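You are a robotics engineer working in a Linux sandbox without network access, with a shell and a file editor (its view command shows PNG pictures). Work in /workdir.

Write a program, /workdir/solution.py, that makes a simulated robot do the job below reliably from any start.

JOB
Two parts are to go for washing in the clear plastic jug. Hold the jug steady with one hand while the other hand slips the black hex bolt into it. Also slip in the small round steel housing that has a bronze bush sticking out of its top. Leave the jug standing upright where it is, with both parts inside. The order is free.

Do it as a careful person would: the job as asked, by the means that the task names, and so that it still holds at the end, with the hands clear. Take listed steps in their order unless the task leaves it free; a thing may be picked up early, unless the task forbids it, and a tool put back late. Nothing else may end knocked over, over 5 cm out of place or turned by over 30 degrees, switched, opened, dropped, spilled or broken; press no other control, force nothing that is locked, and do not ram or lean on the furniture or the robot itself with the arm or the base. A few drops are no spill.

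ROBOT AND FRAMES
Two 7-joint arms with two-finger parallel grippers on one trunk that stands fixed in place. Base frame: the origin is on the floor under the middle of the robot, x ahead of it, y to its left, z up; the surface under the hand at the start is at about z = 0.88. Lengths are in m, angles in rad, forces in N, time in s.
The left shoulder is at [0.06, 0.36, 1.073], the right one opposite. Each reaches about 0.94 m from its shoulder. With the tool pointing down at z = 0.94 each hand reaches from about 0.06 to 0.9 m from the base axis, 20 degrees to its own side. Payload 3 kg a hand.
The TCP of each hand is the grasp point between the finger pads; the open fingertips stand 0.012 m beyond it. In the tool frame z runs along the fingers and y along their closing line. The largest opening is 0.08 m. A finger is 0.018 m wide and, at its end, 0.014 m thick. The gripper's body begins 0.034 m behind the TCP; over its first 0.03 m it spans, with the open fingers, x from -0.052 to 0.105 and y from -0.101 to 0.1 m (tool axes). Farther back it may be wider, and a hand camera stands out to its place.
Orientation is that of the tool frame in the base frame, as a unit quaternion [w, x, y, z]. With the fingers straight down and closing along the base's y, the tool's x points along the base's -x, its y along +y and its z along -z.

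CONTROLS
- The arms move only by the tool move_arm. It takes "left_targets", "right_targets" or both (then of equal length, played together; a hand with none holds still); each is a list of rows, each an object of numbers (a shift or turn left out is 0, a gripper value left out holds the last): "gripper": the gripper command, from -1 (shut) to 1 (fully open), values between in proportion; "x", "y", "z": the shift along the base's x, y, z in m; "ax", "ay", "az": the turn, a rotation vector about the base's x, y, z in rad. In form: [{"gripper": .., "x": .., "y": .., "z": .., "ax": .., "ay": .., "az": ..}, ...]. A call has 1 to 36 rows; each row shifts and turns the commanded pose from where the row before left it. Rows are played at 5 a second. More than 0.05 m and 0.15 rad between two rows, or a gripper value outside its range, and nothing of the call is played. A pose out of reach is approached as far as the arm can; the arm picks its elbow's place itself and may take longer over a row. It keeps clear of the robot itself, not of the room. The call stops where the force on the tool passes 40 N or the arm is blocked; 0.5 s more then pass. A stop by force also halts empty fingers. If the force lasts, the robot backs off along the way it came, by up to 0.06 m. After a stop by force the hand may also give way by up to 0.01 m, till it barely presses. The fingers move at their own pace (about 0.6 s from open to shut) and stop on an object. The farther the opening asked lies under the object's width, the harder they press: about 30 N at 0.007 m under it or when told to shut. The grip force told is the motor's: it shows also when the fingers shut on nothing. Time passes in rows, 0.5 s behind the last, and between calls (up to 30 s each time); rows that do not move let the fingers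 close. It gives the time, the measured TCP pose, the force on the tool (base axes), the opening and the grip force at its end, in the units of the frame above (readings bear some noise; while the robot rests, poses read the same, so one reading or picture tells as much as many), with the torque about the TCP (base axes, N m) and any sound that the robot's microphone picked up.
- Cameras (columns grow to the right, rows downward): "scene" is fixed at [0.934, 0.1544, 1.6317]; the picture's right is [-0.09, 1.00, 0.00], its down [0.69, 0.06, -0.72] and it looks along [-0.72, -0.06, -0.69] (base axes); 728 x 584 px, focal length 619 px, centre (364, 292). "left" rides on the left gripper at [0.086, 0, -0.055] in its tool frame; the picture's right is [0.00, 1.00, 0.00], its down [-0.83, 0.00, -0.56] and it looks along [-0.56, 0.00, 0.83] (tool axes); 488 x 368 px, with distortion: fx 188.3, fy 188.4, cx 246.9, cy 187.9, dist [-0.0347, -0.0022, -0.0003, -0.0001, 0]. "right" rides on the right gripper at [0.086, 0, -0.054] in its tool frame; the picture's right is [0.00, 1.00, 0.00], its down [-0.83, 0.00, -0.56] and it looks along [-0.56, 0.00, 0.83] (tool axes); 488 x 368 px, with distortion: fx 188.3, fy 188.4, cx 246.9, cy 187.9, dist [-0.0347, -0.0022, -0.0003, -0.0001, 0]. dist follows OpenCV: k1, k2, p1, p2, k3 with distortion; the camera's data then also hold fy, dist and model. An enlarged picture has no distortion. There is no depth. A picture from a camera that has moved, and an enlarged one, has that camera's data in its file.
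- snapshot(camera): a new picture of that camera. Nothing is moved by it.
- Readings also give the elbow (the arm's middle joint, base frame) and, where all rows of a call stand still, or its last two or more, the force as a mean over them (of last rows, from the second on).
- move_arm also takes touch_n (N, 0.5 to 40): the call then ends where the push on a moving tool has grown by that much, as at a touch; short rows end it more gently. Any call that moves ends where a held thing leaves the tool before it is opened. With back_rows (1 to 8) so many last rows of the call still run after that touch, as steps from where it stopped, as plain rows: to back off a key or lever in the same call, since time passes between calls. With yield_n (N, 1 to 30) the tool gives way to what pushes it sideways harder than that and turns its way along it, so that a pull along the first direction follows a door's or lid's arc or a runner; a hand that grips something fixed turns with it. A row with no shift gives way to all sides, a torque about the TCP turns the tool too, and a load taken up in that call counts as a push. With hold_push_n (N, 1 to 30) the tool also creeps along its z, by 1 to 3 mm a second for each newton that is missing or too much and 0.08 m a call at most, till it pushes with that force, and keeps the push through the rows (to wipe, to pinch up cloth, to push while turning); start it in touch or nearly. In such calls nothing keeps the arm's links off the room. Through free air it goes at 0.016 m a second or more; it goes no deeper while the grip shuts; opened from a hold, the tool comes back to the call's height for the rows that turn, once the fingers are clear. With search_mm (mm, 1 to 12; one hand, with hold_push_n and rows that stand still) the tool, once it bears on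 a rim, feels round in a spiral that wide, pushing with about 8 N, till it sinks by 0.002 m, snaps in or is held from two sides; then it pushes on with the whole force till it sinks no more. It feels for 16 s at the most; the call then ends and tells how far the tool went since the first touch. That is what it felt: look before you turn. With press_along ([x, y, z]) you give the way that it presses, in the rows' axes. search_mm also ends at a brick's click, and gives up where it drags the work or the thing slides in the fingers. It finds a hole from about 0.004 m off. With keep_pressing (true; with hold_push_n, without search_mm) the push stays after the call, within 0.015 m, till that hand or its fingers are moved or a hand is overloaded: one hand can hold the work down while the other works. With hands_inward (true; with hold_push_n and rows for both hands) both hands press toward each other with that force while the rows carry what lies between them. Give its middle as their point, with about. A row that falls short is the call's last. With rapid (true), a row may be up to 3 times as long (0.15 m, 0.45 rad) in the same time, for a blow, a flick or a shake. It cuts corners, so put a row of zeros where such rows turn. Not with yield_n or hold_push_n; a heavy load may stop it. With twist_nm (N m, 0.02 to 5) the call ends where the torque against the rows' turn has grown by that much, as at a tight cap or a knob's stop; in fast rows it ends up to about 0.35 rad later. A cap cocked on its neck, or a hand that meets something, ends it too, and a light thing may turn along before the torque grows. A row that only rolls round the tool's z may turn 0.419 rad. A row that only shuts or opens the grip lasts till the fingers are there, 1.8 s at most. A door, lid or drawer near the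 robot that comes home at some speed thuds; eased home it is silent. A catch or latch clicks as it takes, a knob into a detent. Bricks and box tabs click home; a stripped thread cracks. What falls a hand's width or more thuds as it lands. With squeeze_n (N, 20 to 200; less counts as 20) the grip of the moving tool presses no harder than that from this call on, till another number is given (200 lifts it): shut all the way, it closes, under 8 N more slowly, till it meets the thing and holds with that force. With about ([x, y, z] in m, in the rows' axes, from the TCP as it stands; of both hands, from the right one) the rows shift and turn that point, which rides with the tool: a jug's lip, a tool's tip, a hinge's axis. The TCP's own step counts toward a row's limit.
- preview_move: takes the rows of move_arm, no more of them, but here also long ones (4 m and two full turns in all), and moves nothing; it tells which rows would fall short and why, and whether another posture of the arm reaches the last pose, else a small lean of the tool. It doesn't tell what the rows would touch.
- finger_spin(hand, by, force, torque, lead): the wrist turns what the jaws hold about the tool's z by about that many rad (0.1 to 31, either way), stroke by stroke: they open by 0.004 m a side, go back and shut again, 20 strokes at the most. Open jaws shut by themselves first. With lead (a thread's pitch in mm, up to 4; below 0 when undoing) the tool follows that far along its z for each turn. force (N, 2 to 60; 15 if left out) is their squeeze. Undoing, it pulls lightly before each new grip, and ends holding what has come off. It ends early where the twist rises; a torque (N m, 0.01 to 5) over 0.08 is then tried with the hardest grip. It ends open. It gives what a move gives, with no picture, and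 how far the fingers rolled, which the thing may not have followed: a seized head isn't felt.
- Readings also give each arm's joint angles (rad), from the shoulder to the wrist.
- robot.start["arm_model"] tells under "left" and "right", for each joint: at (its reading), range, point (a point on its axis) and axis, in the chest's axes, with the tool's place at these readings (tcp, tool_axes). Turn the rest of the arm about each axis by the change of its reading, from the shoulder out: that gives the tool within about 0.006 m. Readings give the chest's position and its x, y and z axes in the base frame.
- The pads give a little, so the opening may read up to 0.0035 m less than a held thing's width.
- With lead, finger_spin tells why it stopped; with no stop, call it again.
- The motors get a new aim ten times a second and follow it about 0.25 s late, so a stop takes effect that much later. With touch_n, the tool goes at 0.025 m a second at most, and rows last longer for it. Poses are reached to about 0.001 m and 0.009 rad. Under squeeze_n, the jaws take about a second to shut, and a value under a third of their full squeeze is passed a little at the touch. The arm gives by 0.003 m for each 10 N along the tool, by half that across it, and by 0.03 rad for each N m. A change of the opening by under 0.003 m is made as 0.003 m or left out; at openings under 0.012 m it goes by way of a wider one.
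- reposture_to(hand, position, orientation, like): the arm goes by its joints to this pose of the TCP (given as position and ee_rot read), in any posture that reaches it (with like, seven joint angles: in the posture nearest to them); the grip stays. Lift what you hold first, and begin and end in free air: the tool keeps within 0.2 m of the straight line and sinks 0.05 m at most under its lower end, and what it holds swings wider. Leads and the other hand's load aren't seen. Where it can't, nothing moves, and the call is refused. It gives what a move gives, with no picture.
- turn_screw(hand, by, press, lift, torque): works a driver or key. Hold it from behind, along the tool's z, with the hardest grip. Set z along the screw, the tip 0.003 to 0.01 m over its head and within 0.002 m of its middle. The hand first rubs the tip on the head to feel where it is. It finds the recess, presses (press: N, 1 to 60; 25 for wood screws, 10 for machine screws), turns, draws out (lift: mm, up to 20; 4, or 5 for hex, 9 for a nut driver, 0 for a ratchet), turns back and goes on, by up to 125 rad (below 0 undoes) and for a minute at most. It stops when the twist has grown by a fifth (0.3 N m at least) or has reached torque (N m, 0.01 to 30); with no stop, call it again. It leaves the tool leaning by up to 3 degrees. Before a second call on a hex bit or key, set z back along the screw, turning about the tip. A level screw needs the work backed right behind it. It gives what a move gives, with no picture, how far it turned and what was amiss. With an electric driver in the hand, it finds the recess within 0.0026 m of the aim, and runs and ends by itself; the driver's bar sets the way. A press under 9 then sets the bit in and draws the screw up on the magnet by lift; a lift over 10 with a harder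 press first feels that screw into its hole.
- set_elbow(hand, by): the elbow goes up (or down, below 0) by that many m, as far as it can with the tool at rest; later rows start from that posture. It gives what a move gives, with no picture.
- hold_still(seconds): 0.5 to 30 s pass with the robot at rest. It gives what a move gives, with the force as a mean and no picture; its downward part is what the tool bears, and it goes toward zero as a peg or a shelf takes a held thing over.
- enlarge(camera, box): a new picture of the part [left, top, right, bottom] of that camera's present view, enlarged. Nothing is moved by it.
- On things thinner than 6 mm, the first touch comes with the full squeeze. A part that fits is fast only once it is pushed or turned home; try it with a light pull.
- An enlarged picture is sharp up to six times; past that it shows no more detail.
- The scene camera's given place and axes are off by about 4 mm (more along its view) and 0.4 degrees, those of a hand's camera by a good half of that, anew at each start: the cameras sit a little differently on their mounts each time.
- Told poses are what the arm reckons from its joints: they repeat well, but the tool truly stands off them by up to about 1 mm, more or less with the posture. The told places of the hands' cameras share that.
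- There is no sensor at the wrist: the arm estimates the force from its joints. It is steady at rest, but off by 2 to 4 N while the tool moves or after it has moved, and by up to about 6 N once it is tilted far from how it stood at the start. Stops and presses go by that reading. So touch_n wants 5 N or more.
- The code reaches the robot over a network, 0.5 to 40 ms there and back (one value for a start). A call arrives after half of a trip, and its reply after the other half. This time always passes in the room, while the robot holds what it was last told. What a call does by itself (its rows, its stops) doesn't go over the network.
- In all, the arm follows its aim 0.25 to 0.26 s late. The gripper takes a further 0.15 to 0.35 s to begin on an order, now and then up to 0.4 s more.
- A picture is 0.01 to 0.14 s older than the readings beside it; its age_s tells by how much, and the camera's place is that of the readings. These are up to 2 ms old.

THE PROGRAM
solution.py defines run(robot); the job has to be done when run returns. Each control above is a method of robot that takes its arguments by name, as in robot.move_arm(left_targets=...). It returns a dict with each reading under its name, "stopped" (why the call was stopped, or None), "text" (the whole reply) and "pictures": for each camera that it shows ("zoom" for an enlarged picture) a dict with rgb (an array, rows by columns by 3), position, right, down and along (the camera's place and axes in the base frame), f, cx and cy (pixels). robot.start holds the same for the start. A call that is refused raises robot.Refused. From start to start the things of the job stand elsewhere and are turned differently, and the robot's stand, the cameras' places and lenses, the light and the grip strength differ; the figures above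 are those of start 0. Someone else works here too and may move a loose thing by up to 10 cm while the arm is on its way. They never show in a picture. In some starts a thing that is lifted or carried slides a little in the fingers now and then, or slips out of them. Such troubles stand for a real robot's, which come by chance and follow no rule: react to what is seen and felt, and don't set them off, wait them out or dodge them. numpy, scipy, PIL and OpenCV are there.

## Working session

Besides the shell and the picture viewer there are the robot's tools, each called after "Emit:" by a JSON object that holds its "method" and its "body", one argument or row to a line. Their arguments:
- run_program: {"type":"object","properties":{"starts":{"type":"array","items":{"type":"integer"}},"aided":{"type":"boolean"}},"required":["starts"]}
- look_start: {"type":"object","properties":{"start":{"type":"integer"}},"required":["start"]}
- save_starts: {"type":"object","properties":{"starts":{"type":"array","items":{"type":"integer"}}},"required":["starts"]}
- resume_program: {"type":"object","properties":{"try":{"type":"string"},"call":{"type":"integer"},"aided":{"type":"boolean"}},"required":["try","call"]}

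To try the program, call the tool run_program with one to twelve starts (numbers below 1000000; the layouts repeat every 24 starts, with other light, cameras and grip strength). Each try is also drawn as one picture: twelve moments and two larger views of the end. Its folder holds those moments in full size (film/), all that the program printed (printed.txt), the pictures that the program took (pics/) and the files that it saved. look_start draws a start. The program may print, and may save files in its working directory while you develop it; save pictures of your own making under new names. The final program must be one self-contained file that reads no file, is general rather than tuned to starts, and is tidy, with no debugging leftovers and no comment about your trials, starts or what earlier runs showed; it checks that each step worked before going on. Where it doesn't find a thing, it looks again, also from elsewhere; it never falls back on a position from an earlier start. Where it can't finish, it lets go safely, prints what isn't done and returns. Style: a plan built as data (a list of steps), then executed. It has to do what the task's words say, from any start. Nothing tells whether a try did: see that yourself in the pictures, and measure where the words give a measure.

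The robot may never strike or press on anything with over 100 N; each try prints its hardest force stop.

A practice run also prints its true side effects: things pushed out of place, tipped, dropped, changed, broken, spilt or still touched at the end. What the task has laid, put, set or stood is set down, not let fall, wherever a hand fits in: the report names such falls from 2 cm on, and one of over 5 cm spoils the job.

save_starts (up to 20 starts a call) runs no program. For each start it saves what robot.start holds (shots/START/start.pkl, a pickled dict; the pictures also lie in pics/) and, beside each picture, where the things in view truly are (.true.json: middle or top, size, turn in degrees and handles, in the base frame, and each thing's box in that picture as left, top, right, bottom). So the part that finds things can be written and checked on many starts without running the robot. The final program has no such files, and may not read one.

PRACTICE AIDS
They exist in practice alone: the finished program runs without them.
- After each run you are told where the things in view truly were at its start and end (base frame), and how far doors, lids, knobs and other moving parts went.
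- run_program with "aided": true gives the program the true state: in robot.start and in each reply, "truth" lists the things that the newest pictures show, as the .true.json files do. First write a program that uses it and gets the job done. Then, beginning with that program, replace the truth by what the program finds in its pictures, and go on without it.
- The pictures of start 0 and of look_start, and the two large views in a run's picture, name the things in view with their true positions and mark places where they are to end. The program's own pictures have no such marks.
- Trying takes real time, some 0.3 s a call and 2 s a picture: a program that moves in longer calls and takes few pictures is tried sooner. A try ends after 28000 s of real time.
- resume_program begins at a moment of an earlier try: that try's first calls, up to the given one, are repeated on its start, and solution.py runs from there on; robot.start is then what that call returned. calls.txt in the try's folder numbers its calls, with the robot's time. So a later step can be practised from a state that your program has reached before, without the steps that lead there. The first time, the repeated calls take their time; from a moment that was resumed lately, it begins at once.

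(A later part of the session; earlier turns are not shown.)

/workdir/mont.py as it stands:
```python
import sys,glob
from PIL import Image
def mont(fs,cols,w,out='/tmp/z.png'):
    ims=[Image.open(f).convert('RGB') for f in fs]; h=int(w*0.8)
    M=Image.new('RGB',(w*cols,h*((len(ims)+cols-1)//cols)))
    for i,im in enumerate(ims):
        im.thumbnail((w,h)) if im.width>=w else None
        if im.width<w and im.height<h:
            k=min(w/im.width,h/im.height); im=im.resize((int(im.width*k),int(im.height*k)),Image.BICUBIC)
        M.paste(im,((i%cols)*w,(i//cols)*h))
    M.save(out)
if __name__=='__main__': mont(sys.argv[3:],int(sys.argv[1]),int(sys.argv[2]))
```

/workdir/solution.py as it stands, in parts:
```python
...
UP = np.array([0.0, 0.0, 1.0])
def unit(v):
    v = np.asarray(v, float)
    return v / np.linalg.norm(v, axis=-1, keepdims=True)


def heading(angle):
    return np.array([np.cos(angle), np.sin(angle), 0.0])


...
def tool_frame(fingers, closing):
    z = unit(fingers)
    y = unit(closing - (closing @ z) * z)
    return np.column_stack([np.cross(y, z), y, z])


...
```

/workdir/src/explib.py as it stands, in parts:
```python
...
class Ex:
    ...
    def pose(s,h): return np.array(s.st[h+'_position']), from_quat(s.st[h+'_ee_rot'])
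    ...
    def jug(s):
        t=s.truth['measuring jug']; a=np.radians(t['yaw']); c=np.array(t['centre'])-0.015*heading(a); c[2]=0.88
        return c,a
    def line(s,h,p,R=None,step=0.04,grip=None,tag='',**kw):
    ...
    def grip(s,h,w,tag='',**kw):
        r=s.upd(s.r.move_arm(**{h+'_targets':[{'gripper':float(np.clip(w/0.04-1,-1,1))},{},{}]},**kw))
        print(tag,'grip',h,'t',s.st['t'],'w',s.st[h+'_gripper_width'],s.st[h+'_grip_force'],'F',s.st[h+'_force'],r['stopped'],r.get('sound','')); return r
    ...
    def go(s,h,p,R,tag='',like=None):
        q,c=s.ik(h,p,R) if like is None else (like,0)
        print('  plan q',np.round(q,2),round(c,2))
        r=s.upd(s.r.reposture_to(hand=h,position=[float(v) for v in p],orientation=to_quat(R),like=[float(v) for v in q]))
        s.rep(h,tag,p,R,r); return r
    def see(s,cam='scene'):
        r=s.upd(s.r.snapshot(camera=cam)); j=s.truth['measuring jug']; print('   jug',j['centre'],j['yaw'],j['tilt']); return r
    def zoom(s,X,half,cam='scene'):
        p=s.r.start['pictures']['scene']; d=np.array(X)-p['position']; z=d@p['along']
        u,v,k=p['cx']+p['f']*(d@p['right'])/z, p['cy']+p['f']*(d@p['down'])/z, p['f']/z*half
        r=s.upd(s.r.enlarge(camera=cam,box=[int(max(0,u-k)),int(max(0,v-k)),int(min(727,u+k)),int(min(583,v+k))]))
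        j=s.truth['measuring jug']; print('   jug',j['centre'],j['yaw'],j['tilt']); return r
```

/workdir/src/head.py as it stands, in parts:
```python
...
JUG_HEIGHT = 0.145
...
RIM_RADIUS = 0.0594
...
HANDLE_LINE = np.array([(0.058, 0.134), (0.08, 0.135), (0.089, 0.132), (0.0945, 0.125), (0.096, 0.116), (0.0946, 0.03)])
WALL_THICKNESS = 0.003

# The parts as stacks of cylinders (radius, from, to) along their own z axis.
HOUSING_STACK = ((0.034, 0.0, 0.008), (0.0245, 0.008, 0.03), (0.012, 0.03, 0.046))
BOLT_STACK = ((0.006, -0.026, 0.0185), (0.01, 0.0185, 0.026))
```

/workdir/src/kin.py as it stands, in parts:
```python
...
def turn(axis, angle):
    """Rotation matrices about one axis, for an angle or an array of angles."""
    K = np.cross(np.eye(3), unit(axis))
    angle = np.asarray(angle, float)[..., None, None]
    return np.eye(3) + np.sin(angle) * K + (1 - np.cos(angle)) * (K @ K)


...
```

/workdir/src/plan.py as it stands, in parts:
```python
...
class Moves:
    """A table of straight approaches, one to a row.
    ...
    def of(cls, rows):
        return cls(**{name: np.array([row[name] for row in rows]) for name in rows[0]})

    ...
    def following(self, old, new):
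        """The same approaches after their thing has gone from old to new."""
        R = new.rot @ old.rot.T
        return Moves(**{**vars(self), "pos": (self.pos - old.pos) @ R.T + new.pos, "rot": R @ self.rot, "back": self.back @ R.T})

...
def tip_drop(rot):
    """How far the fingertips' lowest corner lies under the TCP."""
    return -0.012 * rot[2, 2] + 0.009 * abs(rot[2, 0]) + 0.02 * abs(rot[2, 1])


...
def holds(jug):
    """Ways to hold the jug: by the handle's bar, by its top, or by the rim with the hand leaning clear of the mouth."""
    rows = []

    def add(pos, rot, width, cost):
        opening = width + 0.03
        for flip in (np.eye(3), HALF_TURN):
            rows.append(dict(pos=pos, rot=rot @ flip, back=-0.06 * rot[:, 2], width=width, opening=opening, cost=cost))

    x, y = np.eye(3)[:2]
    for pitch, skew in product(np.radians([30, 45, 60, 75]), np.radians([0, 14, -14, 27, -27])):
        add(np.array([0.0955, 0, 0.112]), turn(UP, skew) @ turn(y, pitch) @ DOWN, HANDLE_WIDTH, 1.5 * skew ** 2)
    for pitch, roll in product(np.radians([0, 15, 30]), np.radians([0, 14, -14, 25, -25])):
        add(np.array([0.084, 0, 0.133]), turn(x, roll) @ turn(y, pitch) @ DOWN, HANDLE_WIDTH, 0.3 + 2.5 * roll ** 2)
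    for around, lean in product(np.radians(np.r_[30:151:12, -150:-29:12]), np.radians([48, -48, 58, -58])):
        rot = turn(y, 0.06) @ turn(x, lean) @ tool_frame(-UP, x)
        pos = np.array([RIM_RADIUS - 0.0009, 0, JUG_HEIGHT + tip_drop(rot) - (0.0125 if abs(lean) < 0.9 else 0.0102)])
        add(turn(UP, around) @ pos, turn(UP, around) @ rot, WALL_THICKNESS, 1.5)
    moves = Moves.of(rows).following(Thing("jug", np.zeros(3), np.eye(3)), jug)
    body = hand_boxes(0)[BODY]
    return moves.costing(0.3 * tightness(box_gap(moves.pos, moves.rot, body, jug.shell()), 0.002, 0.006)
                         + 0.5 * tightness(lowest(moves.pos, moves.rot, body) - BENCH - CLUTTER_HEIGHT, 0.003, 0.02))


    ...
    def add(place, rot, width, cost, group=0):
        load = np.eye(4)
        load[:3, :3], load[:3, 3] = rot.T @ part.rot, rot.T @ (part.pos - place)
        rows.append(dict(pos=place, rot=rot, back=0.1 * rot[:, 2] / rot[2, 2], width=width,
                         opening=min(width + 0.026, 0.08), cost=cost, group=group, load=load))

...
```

View /tmp/z.png

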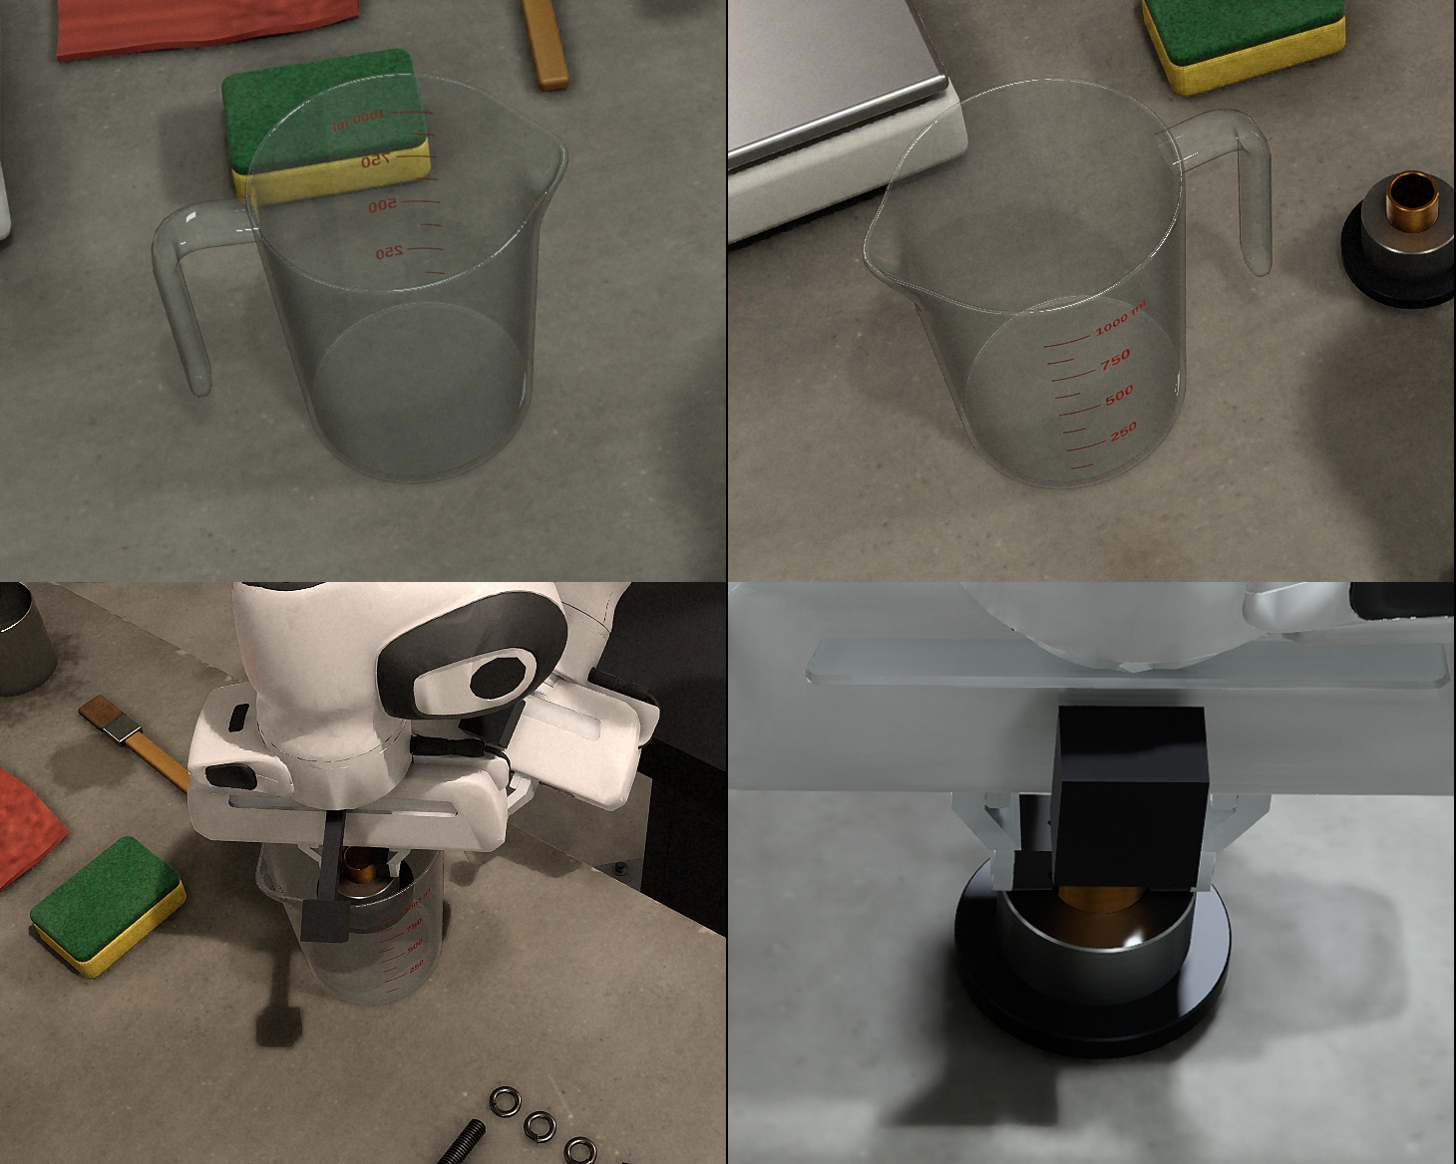

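```bash
cd /workdir; cat > e4.py <<'E'
def run(robot):
    x=Ex(robot); h='right'
    D=tool_frame(-UP,heading(np.pi/2))
    c,a=x.jug(); x.zoom(c+UP*0.08,0.12)
    # vertical pinches to measure where the wall is near the spout
    for d in (0,11,22):
        c,a=x.jug(); e=heading(a+np.pi+np.radians(d)); R=tool_frame(-UP,-e)
        p=c+e*0.0585+UP*(0.145+0.012-0.008)
        x.line(h,p+UP*0.08,R,tag='pre'); x.grip(h,0.04); x.line(h,p+UP*0.02,R); x.line(h,p,R,touch_n=6,tag='in')
        x.grip(h,0,squeeze_n=20); x.zoom(p,0.1); c2,a2=x.jug(); print('PINCH',d,'moved radial',round((c2-c)@e*1000,1),'tang',round((c2-c)@np.cross(UP,e)*1000,1),'yaw',np.degrees(a2-a))
        x.line(h,x.pose(h)[0]-(c2-c),R,step=0.005); x.grip(h,0.04); x.line(h,p+UP*0.08,R); x.see()
    x.line(h,[0.5,-0.45,1.25],D)
    h='left'
    for d,sk,psi,ov in ((12,25,58,0.008),(16,15,58,0.008),(12,35,58,0.007)):
        c,a=x.jug(); az=a+np.pi+np.radians(d); e=heading(az); n0=heading(az+np.radians(sk)); lean=heading(az+np.radians(sk-90)); psi=np.radians(psi)
        n=unit(n0-0.15*UP); u=np.cross(n,lean); u*=np.sign(u[2])
        R=tool_frame(-(lean*np.sin(psi)+u*np.cos(psi)),n)
        if R[2,0]>0: R=R@np.diag([-1,-1,1])
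        r=0.0585+0.009*np.exp(-(np.radians(d)/0.27)**2)
        low=0.012*R[:,2]+0.009*R[:,0]
        p=c+e*r+UP*(0.145-ov)-low
        x.go(h,p+UP*0.08,R,tag='pre'); x.grip(h,0.025); x.line(h,p+UP*0.02,R); x.line(h,p,R,touch_n=6,tag='in'); x.zoom(p,0.1)
        x.grip(h,0,squeeze_n=20); x.zoom(p,0.1); c2,a2=x.jug(); print('FLANK',d,sk,'moved',np.round((c2-c)*1000,1),'yaw',np.degrees(a2-a))
        x.line(h,p+np.array([-0.01,0.01,0]),R,step=0.005); x.see(); x.line(h,p,R,step=0.005); x.see()
        x.grip(h,0.025); x.line(h,p+UP*0.08,R); x.see()
E
cat src/kin_old.py src/explib.py e4.py > solution.py
```

```text
(no output)
```

Emit:
{"method": "run_program", "body": {
  "starts": [23],
  "aided": true
}}

```text
start 23: the program ran to its end; ended at 74 s after 74 calls; force stops 0; side effects: none; picture: runs/008_start23/film.png
truly, at the start (base frame, m): measuring jug middle [0.79, -0.221, 0.952], turned -5.0 degrees; hex bolt middle [0.612, 0.002, 0.888], turned 89.0 degrees; bush housing middle [0.402, 0.096, 0.895], turned -37.0 degrees; lock washer middle [0.567, 0.133, 0.883], turned 178.0 degrees; lock washer middle [0.565, 0.103, 0.883], turned -142.0 degrees; lock washer middle [0.567, 0.161, 0.883], turned 147.0 degrees; lock washer middle [0.564, 0.069, 0.883], turned 75.0 degrees; left bronze bush middle [0.402, 0.096, 0.913], slid to 0.0 (shut 0.0, open 0.016); lock washer middle [0.564, 0.037, 0.883], turned 22.0 degrees; lock washer middle [0.562, 0.007, 0.883], turned -35.0 degrees; scouring sponge middle [0.6, -0.325, 0.896]; back-up plate middle [0.722, 0.239, 0.887], turned 90.0 degrees; retaining ring middle [0.746, 0.046, 0.881], turned 90.0 degrees; long shaft key middle [0.574, 0.348, 0.893], turned 89.0 degrees; oil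 brush middle [0.47, -0.412, 0.884], turned -98.0 degrees
truly, at the end (base frame, m): measuring jug middle [0.795, -0.203, 0.952], turned -16.0 degrees; hex bolt middle [0.612, 0.002, 0.888], turned 89.0 degrees; bush housing middle [0.402, 0.096, 0.895], turned -37.0 degrees; scouring sponge middle [0.6, -0.325, 0.896]; retaining ring middle [0.746, 0.046, 0.881], turned 90.0 degrees; lock washer middle [0.562, 0.007, 0.883], turned -35.0 degrees; lock washer middle [0.564, 0.037, 0.883], turned 22.0 degrees; check scale middle [0.912, -0.43, 0.914], turned 90.0 degrees; oil brush middle [0.47, -0.412, 0.884], turned -98.0 degrees; degreaser spray trigger middle [0.44, -0.759, 1.06], turned to -0.0 degrees (shut 0.0, open 20.0); oil pot middle [0.46, -0.59, 0.917], turned 90.0 degrees; lock washer middle [0.564, 0.069, 0.883], turned 75.0 degrees; red shop rag middle [0.632, -0.497, 0.883], its own corners [[0.704, -0.586, 0.883], [0.72, -0.429, 0.883], [0.564, -0.412, 0.886], [0.548, -0.568, 0.883]], 100% lying open; degreaser spray middle [0.45, -0.73, 0.992], turned 70.0 degrees; retaining ring middle [0.939, 0.046, 0.881], turned 90.0 degrees; lock washer middle [0.565, 0.103, 0.883], turned -142.0 degrees
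truly, parts that move: left bronze bush slides from 0 (shut) to 16 (open) mm: 0 at the start, 0 to 0 on the way, 0 at the end; degreaser spray trigger turns from 0 (shut) to 20 (open) degrees: -0 at the start, -0 to -0 on the way, -0 at the end
e left t 51.8 err [ 0.3  0.1 -0.2] 0.2 F [-0.5, 0.1, -0.6] w 0.025 0.1 q [ 0.086  0.96   0.92   1.159  0.182  0.597 -1.304] stop None 
 grip left t 52.9 w 0.025 0.0 F [-0.7, -0.1, -1.2] None 
 left t 53.8 err [-0.4 -0.2  1.2] 0.3 F [-1.2, -1.7, -0.1] w 0.025 0.1 q [ 0.077  1.026  0.92   1.21   0.182  0.52  -1.37 ] stop None 
in left t 55.2 err [-0.1 -0.4 -1.5] 0.0 F [-1.1, -1.2, -0.2] w 0.025 0.0 q [ 0.072  1.061  0.927  1.22   0.183  0.492 -1.401] stop None 
   jug [0.789, -0.225, 0.952] -31.0 0
 grip left t 57.5 w 0.0031 18.4 F [-0.8, -1.0, 0.8] None 
   jug [0.788, -0.225, 0.953] -31.0 0
FLANK 16 15 moved [-1.  0.  0.] yaw 0.0
 left t 58.6 err [ 0.4 -0.2 -0.1] 0.2 F [0.3, -1.7, -0.1] w 0.0031 18.6 q [ 0.017  1.025  0.953  1.316  0.199  0.461 -1.414] stop None 
   jug [0.779, -0.215, 0.954] -31.0 1
 left t 59.7 err [ 0.   0.  -0.4] 0.4 F [-1.7, 0.3, -0.4] w 0.0031 18.0 q [ 0.072  1.054  0.923  1.227  0.183  0.485 -1.395] stop None 
   jug [0.789, -0.224, 0.954] -31.0 1
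 grip left t 61.3 w 0.025 0.0 F [-1.3, -0.4, -0.1] None 
 left t 62.2 err [-0.3  0.2 -0.4] 0.2 F [-0.3, -0.9, -0.6] w 0.025 0.0 q [ 0.087  0.958  0.916  1.155  0.176  0.606 -1.299] stop None 
   jug [0.79, -0.224, 0.952] -31.0 0
  plan q [ 0.15  0.81  0.77  1.35  0.23  0.28 -1.09] 0.49
pre left t 63.4 err [ 0.1 -0.1 -0.1] 0.3 F [-0.7, -1.7, -0.9] w 0.025 0.1 q [ 0.136  0.822  0.787  1.353  0.194  0.274 -1.059] stop None 
 grip left t 64.5 w 0.025 0.0 F [-0.7, -1.6, -0.8] None 
 left t 65.4 err [ 0.5  0.6 -0.1] 0.2 F [0.3, -0.7, 0.4] w 0.025 0.1 q [ 0.119  0.913  0.817  1.391  0.187  0.183 -1.133] stop None 
in left t 66.7 err [-0.8 -0.4  0.1] 0.4 F [-0.8, -0.9, 0.9] w 0.025 0.1 q [ 0.115  0.944  0.824  1.395  0.182  0.169 -1.152] stop None 
   jug [0.79, -0.224, 0.952] -31.0 0
 grip left t 68.8 w 0.0027 24.3 F [0.1, -0.9, 0.9] None 
   jug [0.795, -0.205, 0.954] -16.0 1
FLANK 12 35 moved [ 3.4 15.4  0. ] yaw 14.999999999999998
 left t 70.0 err [-0.1  0.4  0.1] 0.3 F [-0.7, -2.1, 0.9] w 0.0027 24.0 q [ 0.063  0.92   0.864  1.48   0.192  0.122 -1.169] stop None 
   jug [0.787, -0.195, 0.955] -16.0 2
 left t 71.1 err [0.2 0.3 1. ] 0.5 F [-2.4, 0.9, 2.3] w 0.0027 23.8 q [ 0.113  0.946  0.824  1.391  0.18   0.175 -1.15 ] stop None 
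   jug [0.794, -0.204, 0.953] -16.0 1
 grip left t 72.6 w 0.025 0.0 F [-0.9, -0.5, 0.3] None 
 left t 73.7 err [ 0.1  0.6 -0.4] 0.5 F [-0.5, -1.5, -1.0] w 0.025 0.0 q [ 0.131  0.822  0.791  1.351  0.182  0.283 -1.044] stop None 
   jug [0.795, -0.203, 0.952] -16.0 0
```

```bash
cd /workdir; cut -c1-150 runs/008_start23/printed.txt | head -60; python3 mont.py 4 480 runs/008_start23/pics/*zoom.png
```

```text
   jug [0.79, -0.221, 0.952] -5.0 0
pre right t 3.2 err [ 0.4  0.5 -0.2] 0.3 F [1.0, -1.6, -0.9] w 0.08 0.0 q [ 0.19   0.382  0.035  1.45  -0.014  1.314  1.887] stop None 
 grip right t 4.7 w 0.0402 0.0 F [1.6, -0.1, -2.2] None 
 right t 5.6 err [-0.5  0.1  0.8] 0.3 F [1.0, 0.0, 0.9] w 0.0402 0.0 q [ 0.192  0.398  0.031  1.58  -0.016  1.162  1.888] stop None 
in right t 6.9 err [ 0.2  0.1 -0.6] 0.2 F [1.3, 0.5, -0.2] w 0.0402 0.1 q [ 0.194  0.415  0.03   1.607 -0.016  1.119  1.888] stop None 
 grip right t 9.0 w 0.0097 18.4 F [-0.6, -1.6, 1.4] None 
   jug [0.797, -0.221, 0.953] -4.0 1
PINCH 0 moved radial -7.0 tang -0.3 yaw 0.9999999999999998
 right t 10.0 err [-0.   0.7 -0.5] 0.5 F [2.8, -1.1, -3.4] w 0.0097 18.6 q [ 0.19   0.393  0.033  1.644 -0.009  1.101  1.88 ] stop None 
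 grip right t 11.5 w 0.0398 0.1 F [0.0, -1.2, -2.4] None 
 right t 12.6 err [-0.1 -0.4 -0.3] 0.4 F [0.1, -0.5, -1.2] w 0.0398 0.1 q [ 0.194  0.374  0.028  1.464 -0.005  1.302  1.883] stop None 
   jug [0.79, -0.22, 0.952] -3.0 0
pre right t 13.5 err [-0.2  0.6 -0.1] 0.4 F [-0.3, -0.3, -0.7] w 0.0398 0.1 q [ 0.162  0.367  0.047  1.473 -0.017  1.302  1.634] stop None 
 grip right t 14.6 w 0.0398 0.0 F [-0.1, 0.1, -1.6] None 
 right t 15.5 err [ 0.3 -0.6  0.1] 0.2 F [0.6, 1.1, 0.2] w 0.0398 0.0 q [ 0.164  0.394  0.042  1.587 -0.019  1.161  1.644] stop None 
in right t 16.8 err [-0.3  0.4 -0.6] 0.2 F [0.9, -0.3, 0.1] w 0.0398 0.1 q [ 0.166  0.408  0.04   1.618 -0.019  1.115  1.646] stop None 
 grip right t 19.1 w 0.0035 23.8 F [1.7, -1.5, 0.6] None 
   jug [0.791, -0.245, 0.953] -24.0 1
PINCH 11 moved radial 0.5 tang 19.8 yaw -21.0
 right t 20.5 err [ 0.1 -0.5  1. ] 0.5 F [-0.8, -4.0, 0.2] w 0.0035 24.2 q [ 0.19   0.412  0.047  1.611 -0.026  1.115  1.677] stop None 
 grip right t 22.0 w 0.0406 0.0 F [0.1, -0.8, -1.3] None 
 right t 23.2 err [-0.6 -0.5  0.2] 0.3 F [-0.4, 2.3, -0.5] w 0.0406 0.1 q [ 0.169  0.367  0.037  1.471 -0.014  1.306  1.644] stop None 
   jug [0.787, -0.227, 0.952] -24.0 0
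pre right t 24.1 err [-0.   0.6  0.4] 0.5 F [-0.3, -0.2, -2.5] w 0.0406 0.1 q [ 0.197  0.367  0.021  1.471 -0.01   1.306  1.819] stop None 
 grip right t 25.2 w 0.0406 0.1 F [-0.4, -0.4, -2.1] None 
 right t 26.2 err [ 0.2  0.5 -0.5] 0.5 F [0.6, 1.7, -1.2] w 0.0406 0.0 q [ 0.197  0.389  0.017  1.597 -0.003  1.15   1.822] stop None 
in right t 27.4 err [-0.4 -0.2 -0.1] 0.4 F [1.4, 0.0, -1.4] w 0.0406 0.2 q [ 0.201  0.407  0.016  1.618 -0.01   1.121  1.826] stop None 
 grip right t 30.0 w 0.0039 22.9 F [0.6, 1.1, -0.1] None 
   jug [0.784, -0.242, 0.953] -36.0 1
PINCH 22 moved radial 1.0 tang 12.3 yaw -11.999999999999998
 right t 31.1 err [-0.   0.3 -0.3] 0.5 F [-0.9, -3.2, 2.2] w 0.0039 23.0 q [ 0.213  0.419  0.019  1.599 -0.01   1.122  1.848] stop None 
 grip right t 32.6 w 0.0398 0.0 F [0.5, -1.8, -1.5] None 
 right t 33.7 err [-0.  -1.1  0.4] 0.2 F [0.5, 1.9, -1.2] w 0.0398 0.1 q [ 0.201  0.363  0.012  1.478 -0.005  1.3    1.817] stop None 
   jug [0.784, -0.23, 0.952] -37.0 0
 right t 36.9 err [ 0.6  0.2 -0.5] 0.5 F [0.1, 0.7, -2.9] w 0.0398 0.2 q [ 0.028 -0.346 -0.188  1.972 -0.061  1.506 -0.154] stop None 
  plan q [ 0.05  0.95  0.94  1.2   0.17  0.59 -1.3 ] 2.41
pre left t 39.9 err [-0.3 -0.  -0.1] 0.2 F [-0.2, -1.2, 1.1] w 0.08 0.0 q [ 0.058  0.939  0.927  1.201  0.194  0.588 -1.309] stop None 
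 grip left t 41.6 w 0.025 0.1 F [-0.6, -0.6, 0.1] None 
 left t 42.6 err [-0.7 -0.   1. ] 0.4 F [-1.0, -0.7, 0.4] w 0.025 0.1 q [ 0.042  1.011  0.937  1.262  0.195  0.496 -1.391] stop None 
in left t 43.9 err [ 1.  -0.1 -0.5] 0.4 F [-0.4, -0.9, -0.2] w 0.025 0.1 q [ 0.047  1.045  0.935  1.251  0.194  0.496 -1.414] stop None 
   jug [0.784, -0.23, 0.952] -37.0 0
 grip left t 46.0 w 0.0031 23.9 F [-0.7, -0.9, 0.3] None 
   jug [0.787, -0.224, 0.953] -32.0 1
FLANK 12 25 moved [2.3 4.9 0. ] yaw 5.000000000000001
 left t 47.2 err [-0.1  1.1  0.3] 0.4 F [-0.2, -2.2, -0.3] w 0.0031 23.7 q [-0.007  1.     0.956  1.36   0.208  0.447 -1.421] stop None 
   jug [0.777, -0.211, 0.955] -31.0 1
 left t 48.3 err [ 0.5 -1.  -0.6] 0.2 F [-0.4, -0.6, 0.5] w 0.0031 23.7 q [ 0.051  1.044  0.932  1.257  0.192  0.485 -1.405] stop None 
   jug [0.787, -0.224, 0.953] -31.0 1
 grip left t 49.8 w 0.025 0.1 F [-0.6, -2.3, 0.0] None 
 left t 50.9 err [0.3 0.5 0.3] 0.2 F [-0.8, -0.4, -0.9] w 0.025 0.1 q [ 0.054  0.941  0.932  1.203  0.19   0.585 -1.312] stop None 
   jug [0.789, -0.225, 0.952] -31.0 0
  plan q [ 0.09  0.95  0.91  1.16  0.19  0.6  -1.31] 0.07
pre left t 51.8 err [ 0.3  0.1 -0.2] 0.2 F [-0.5, 0.1, -0.6] w 0.025 0.1 q [ 0.086  0.96   0.92   1.159  0.182  0.597 -1.304] stop None 
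 grip left t 52.9 w 0.025 0.0 F [-0.7, -0.1, -1.2] None 
 left t 53.8 err [-0.4 -0.2  1.2] 0.3 F [-1.2, -1.7, -0.1] w 0.025 0.1 q [ 0.077  1.026  0.92   1.21   0.182  0.52  -1.37 ] stop None 
in left t 55.2 err [-0.1 -0.4 -1.5] 0.0 F [-1.1, -1.2, -0.2] w 0.025 0.0 q [ 0.072  1.061  0.927  1.22   0.183  0.492 -1.401] stop None 
   jug [0.789, -0.225, 0.952] -31.0 0
 grip left t 57.5 w 0.0031 18.4 F [-0.8, -1.0, 0.8] None 
   jug [0.788, -0.225, 0.953] -31.0 0
FLANK 16 15 moved [-1.  0.  0.] yaw 0.0
```

View /tmp/z.png

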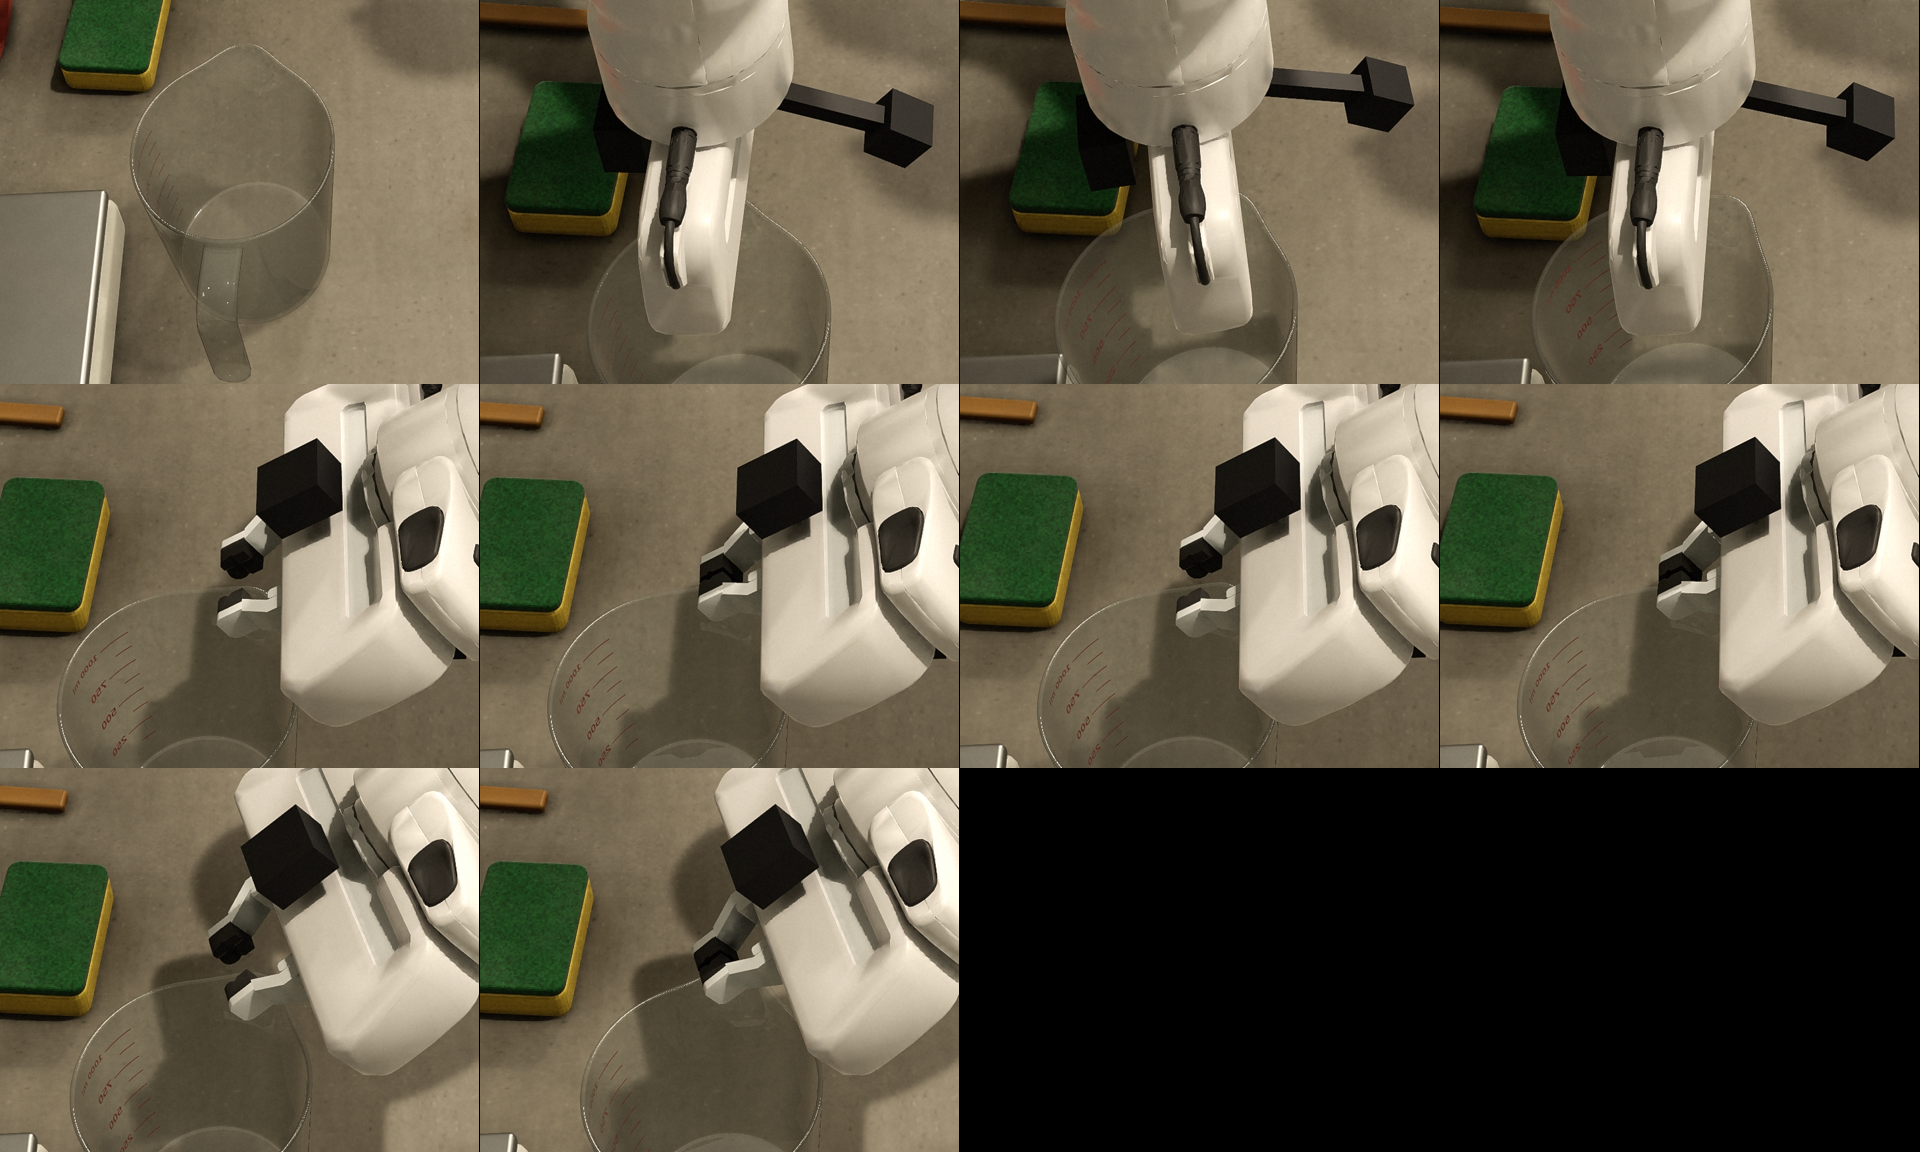

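```bash
cd /workdir; export OMP_NUM_THREADS=1 OPENBLAS_NUM_THREADS=1; python3 - <<'E'
s=open('src/plan.py').read()
old=s[s.index("    for around, lean in product(np.radians(np.r_[30:151:12"):s.index("    moves = Moves.of(rows).following(")]
new='''    for side, lean in product((1, -1), np.radians([48, 58, 66])):
        rot = turn(y, 0.12) @ turn(x, -side * lean) @ tool_frame(-UP, x)
        pos = np.array([RIM_RADIUS + 0.0008, side * SPOUT_FLANK_OFFSET, JUG_HEIGHT + tip_drop(rot) - 0.0098])
        around = turn(UP, side * (np.pi - SPOUT_FLANK_ANGLE))
        add(around @ pos, around @ rot, WALL_THICKNESS, 1.5)
'''
s=s.replace(old,old+new)
open('src/plan.py','w').write(s)
s=open('src/head.py').read()
s=s.replace("WALL_THICKNESS = 0.003\n","WALL_THICKNESS = 0.003\nSPOUT_FLANK_ANGLE = 0.55\nSPOUT_FLANK_OFFSET = 0.021\n")
open('src/head.py','w').write(s)
E
python3 offl.py 23; python3 -m cProfile -s tottime offl.py 3 7 | head -30
```

```text
23 left w0.003 loc[-0.062 -0.014  0.151] z[ 0.45 -0.8  -0.4 ] camup0.9 c1.9 | housing g4 early0 c4.7 pc2.0 | bolt g0 early1 c4.0 pc0.1 4s
3 right w0.003 loc[-0.062  0.014  0.151] z[ 0.28  0.87 -0.4 ] camup0.9 c2.4 | housing g2 early0 c2.1 pc0.3 | bolt g0 early0 c2.0 pc1.1 15s
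7 left w0.022 loc[ 0.095 -0.     0.112] z[ 0.87 -0.   -0.5 ] camup0.9 c0.4 | housing g0 early1 c3.3 pc0.1 | bolt g0 early1 c3.1 pc0.1 9s
         4063689 function calls (4046248 primitive calls) in 24.808 seconds

   Ordered by: internal time

   ncalls  tottime  percall  cumtime  percall filename:lineno(function)
     1851    7.094    0.004   13.211    0.007 <string>:167(ball_gap)
    57295    6.617    0.000    6.617    0.000 {method 'reduce' of 'numpy.ufunc' objects}
      318    2.514    0.008    3.535    0.011 <string>:151(box_gap)
     1254    1.249    0.001    3.437    0.003 <string>:230(balls)
     2734    0.961    0.000    0.961    0.000 {built-in method numpy._core._multiarray_umath.c_einsum}
    24478    0.918    0.000    2.055    0.000 <string>:52(turn)
     1414    0.702    0.000    2.330    0.002 <string>:215(links)
    10278    0.393    0.000    0.393    0.000 <string>:59(apply)
       20    0.340    0.017    0.830    0.041 <string>:234(postures)
      617    0.324    0.001   20.306    0.033 <string>:486(beside_holder)
    25390    0.301    0.000    0.585    0.000 _linalg.py:2623(norm)
    25501    0.280    0.000    0.926    0.000 numeric.py:1556(cross)
   153050    0.227    0.000    0.356    0.000 numeric.py:1420(normalize_axis_tuple)
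    10483    0.214    0.000    0.223    0.000 shape_base.py:380(stack)
       28    0.191    0.007    0.999    0.036 <string>:459(drops)
       20    0.158    0.008    0.575    0.029 <string>:343(self_gap)
    76525    0.153    0.000    0.579    0.000 numeric.py:1482(moveaxis)
    64316    0.099    0.000    0.099    0.000 {method 'astype' of 'numpy.ndarray' objects}
     5392    0.093    0.000    0.176    0.000 numeric.py:2373(isclose)
    57136    0.081    0.000    0.111    0.000 _twodim_base_impl.py:176(eye)
       20    0.080    0.004    0.428    0.021 <string>:263(follow)
      164    0.078    0.000    0.080    0.000 _linalg.py:1689(svd)
       20    0.074    0.004    0.079    0.004 <string>:350(jug_gap)
```

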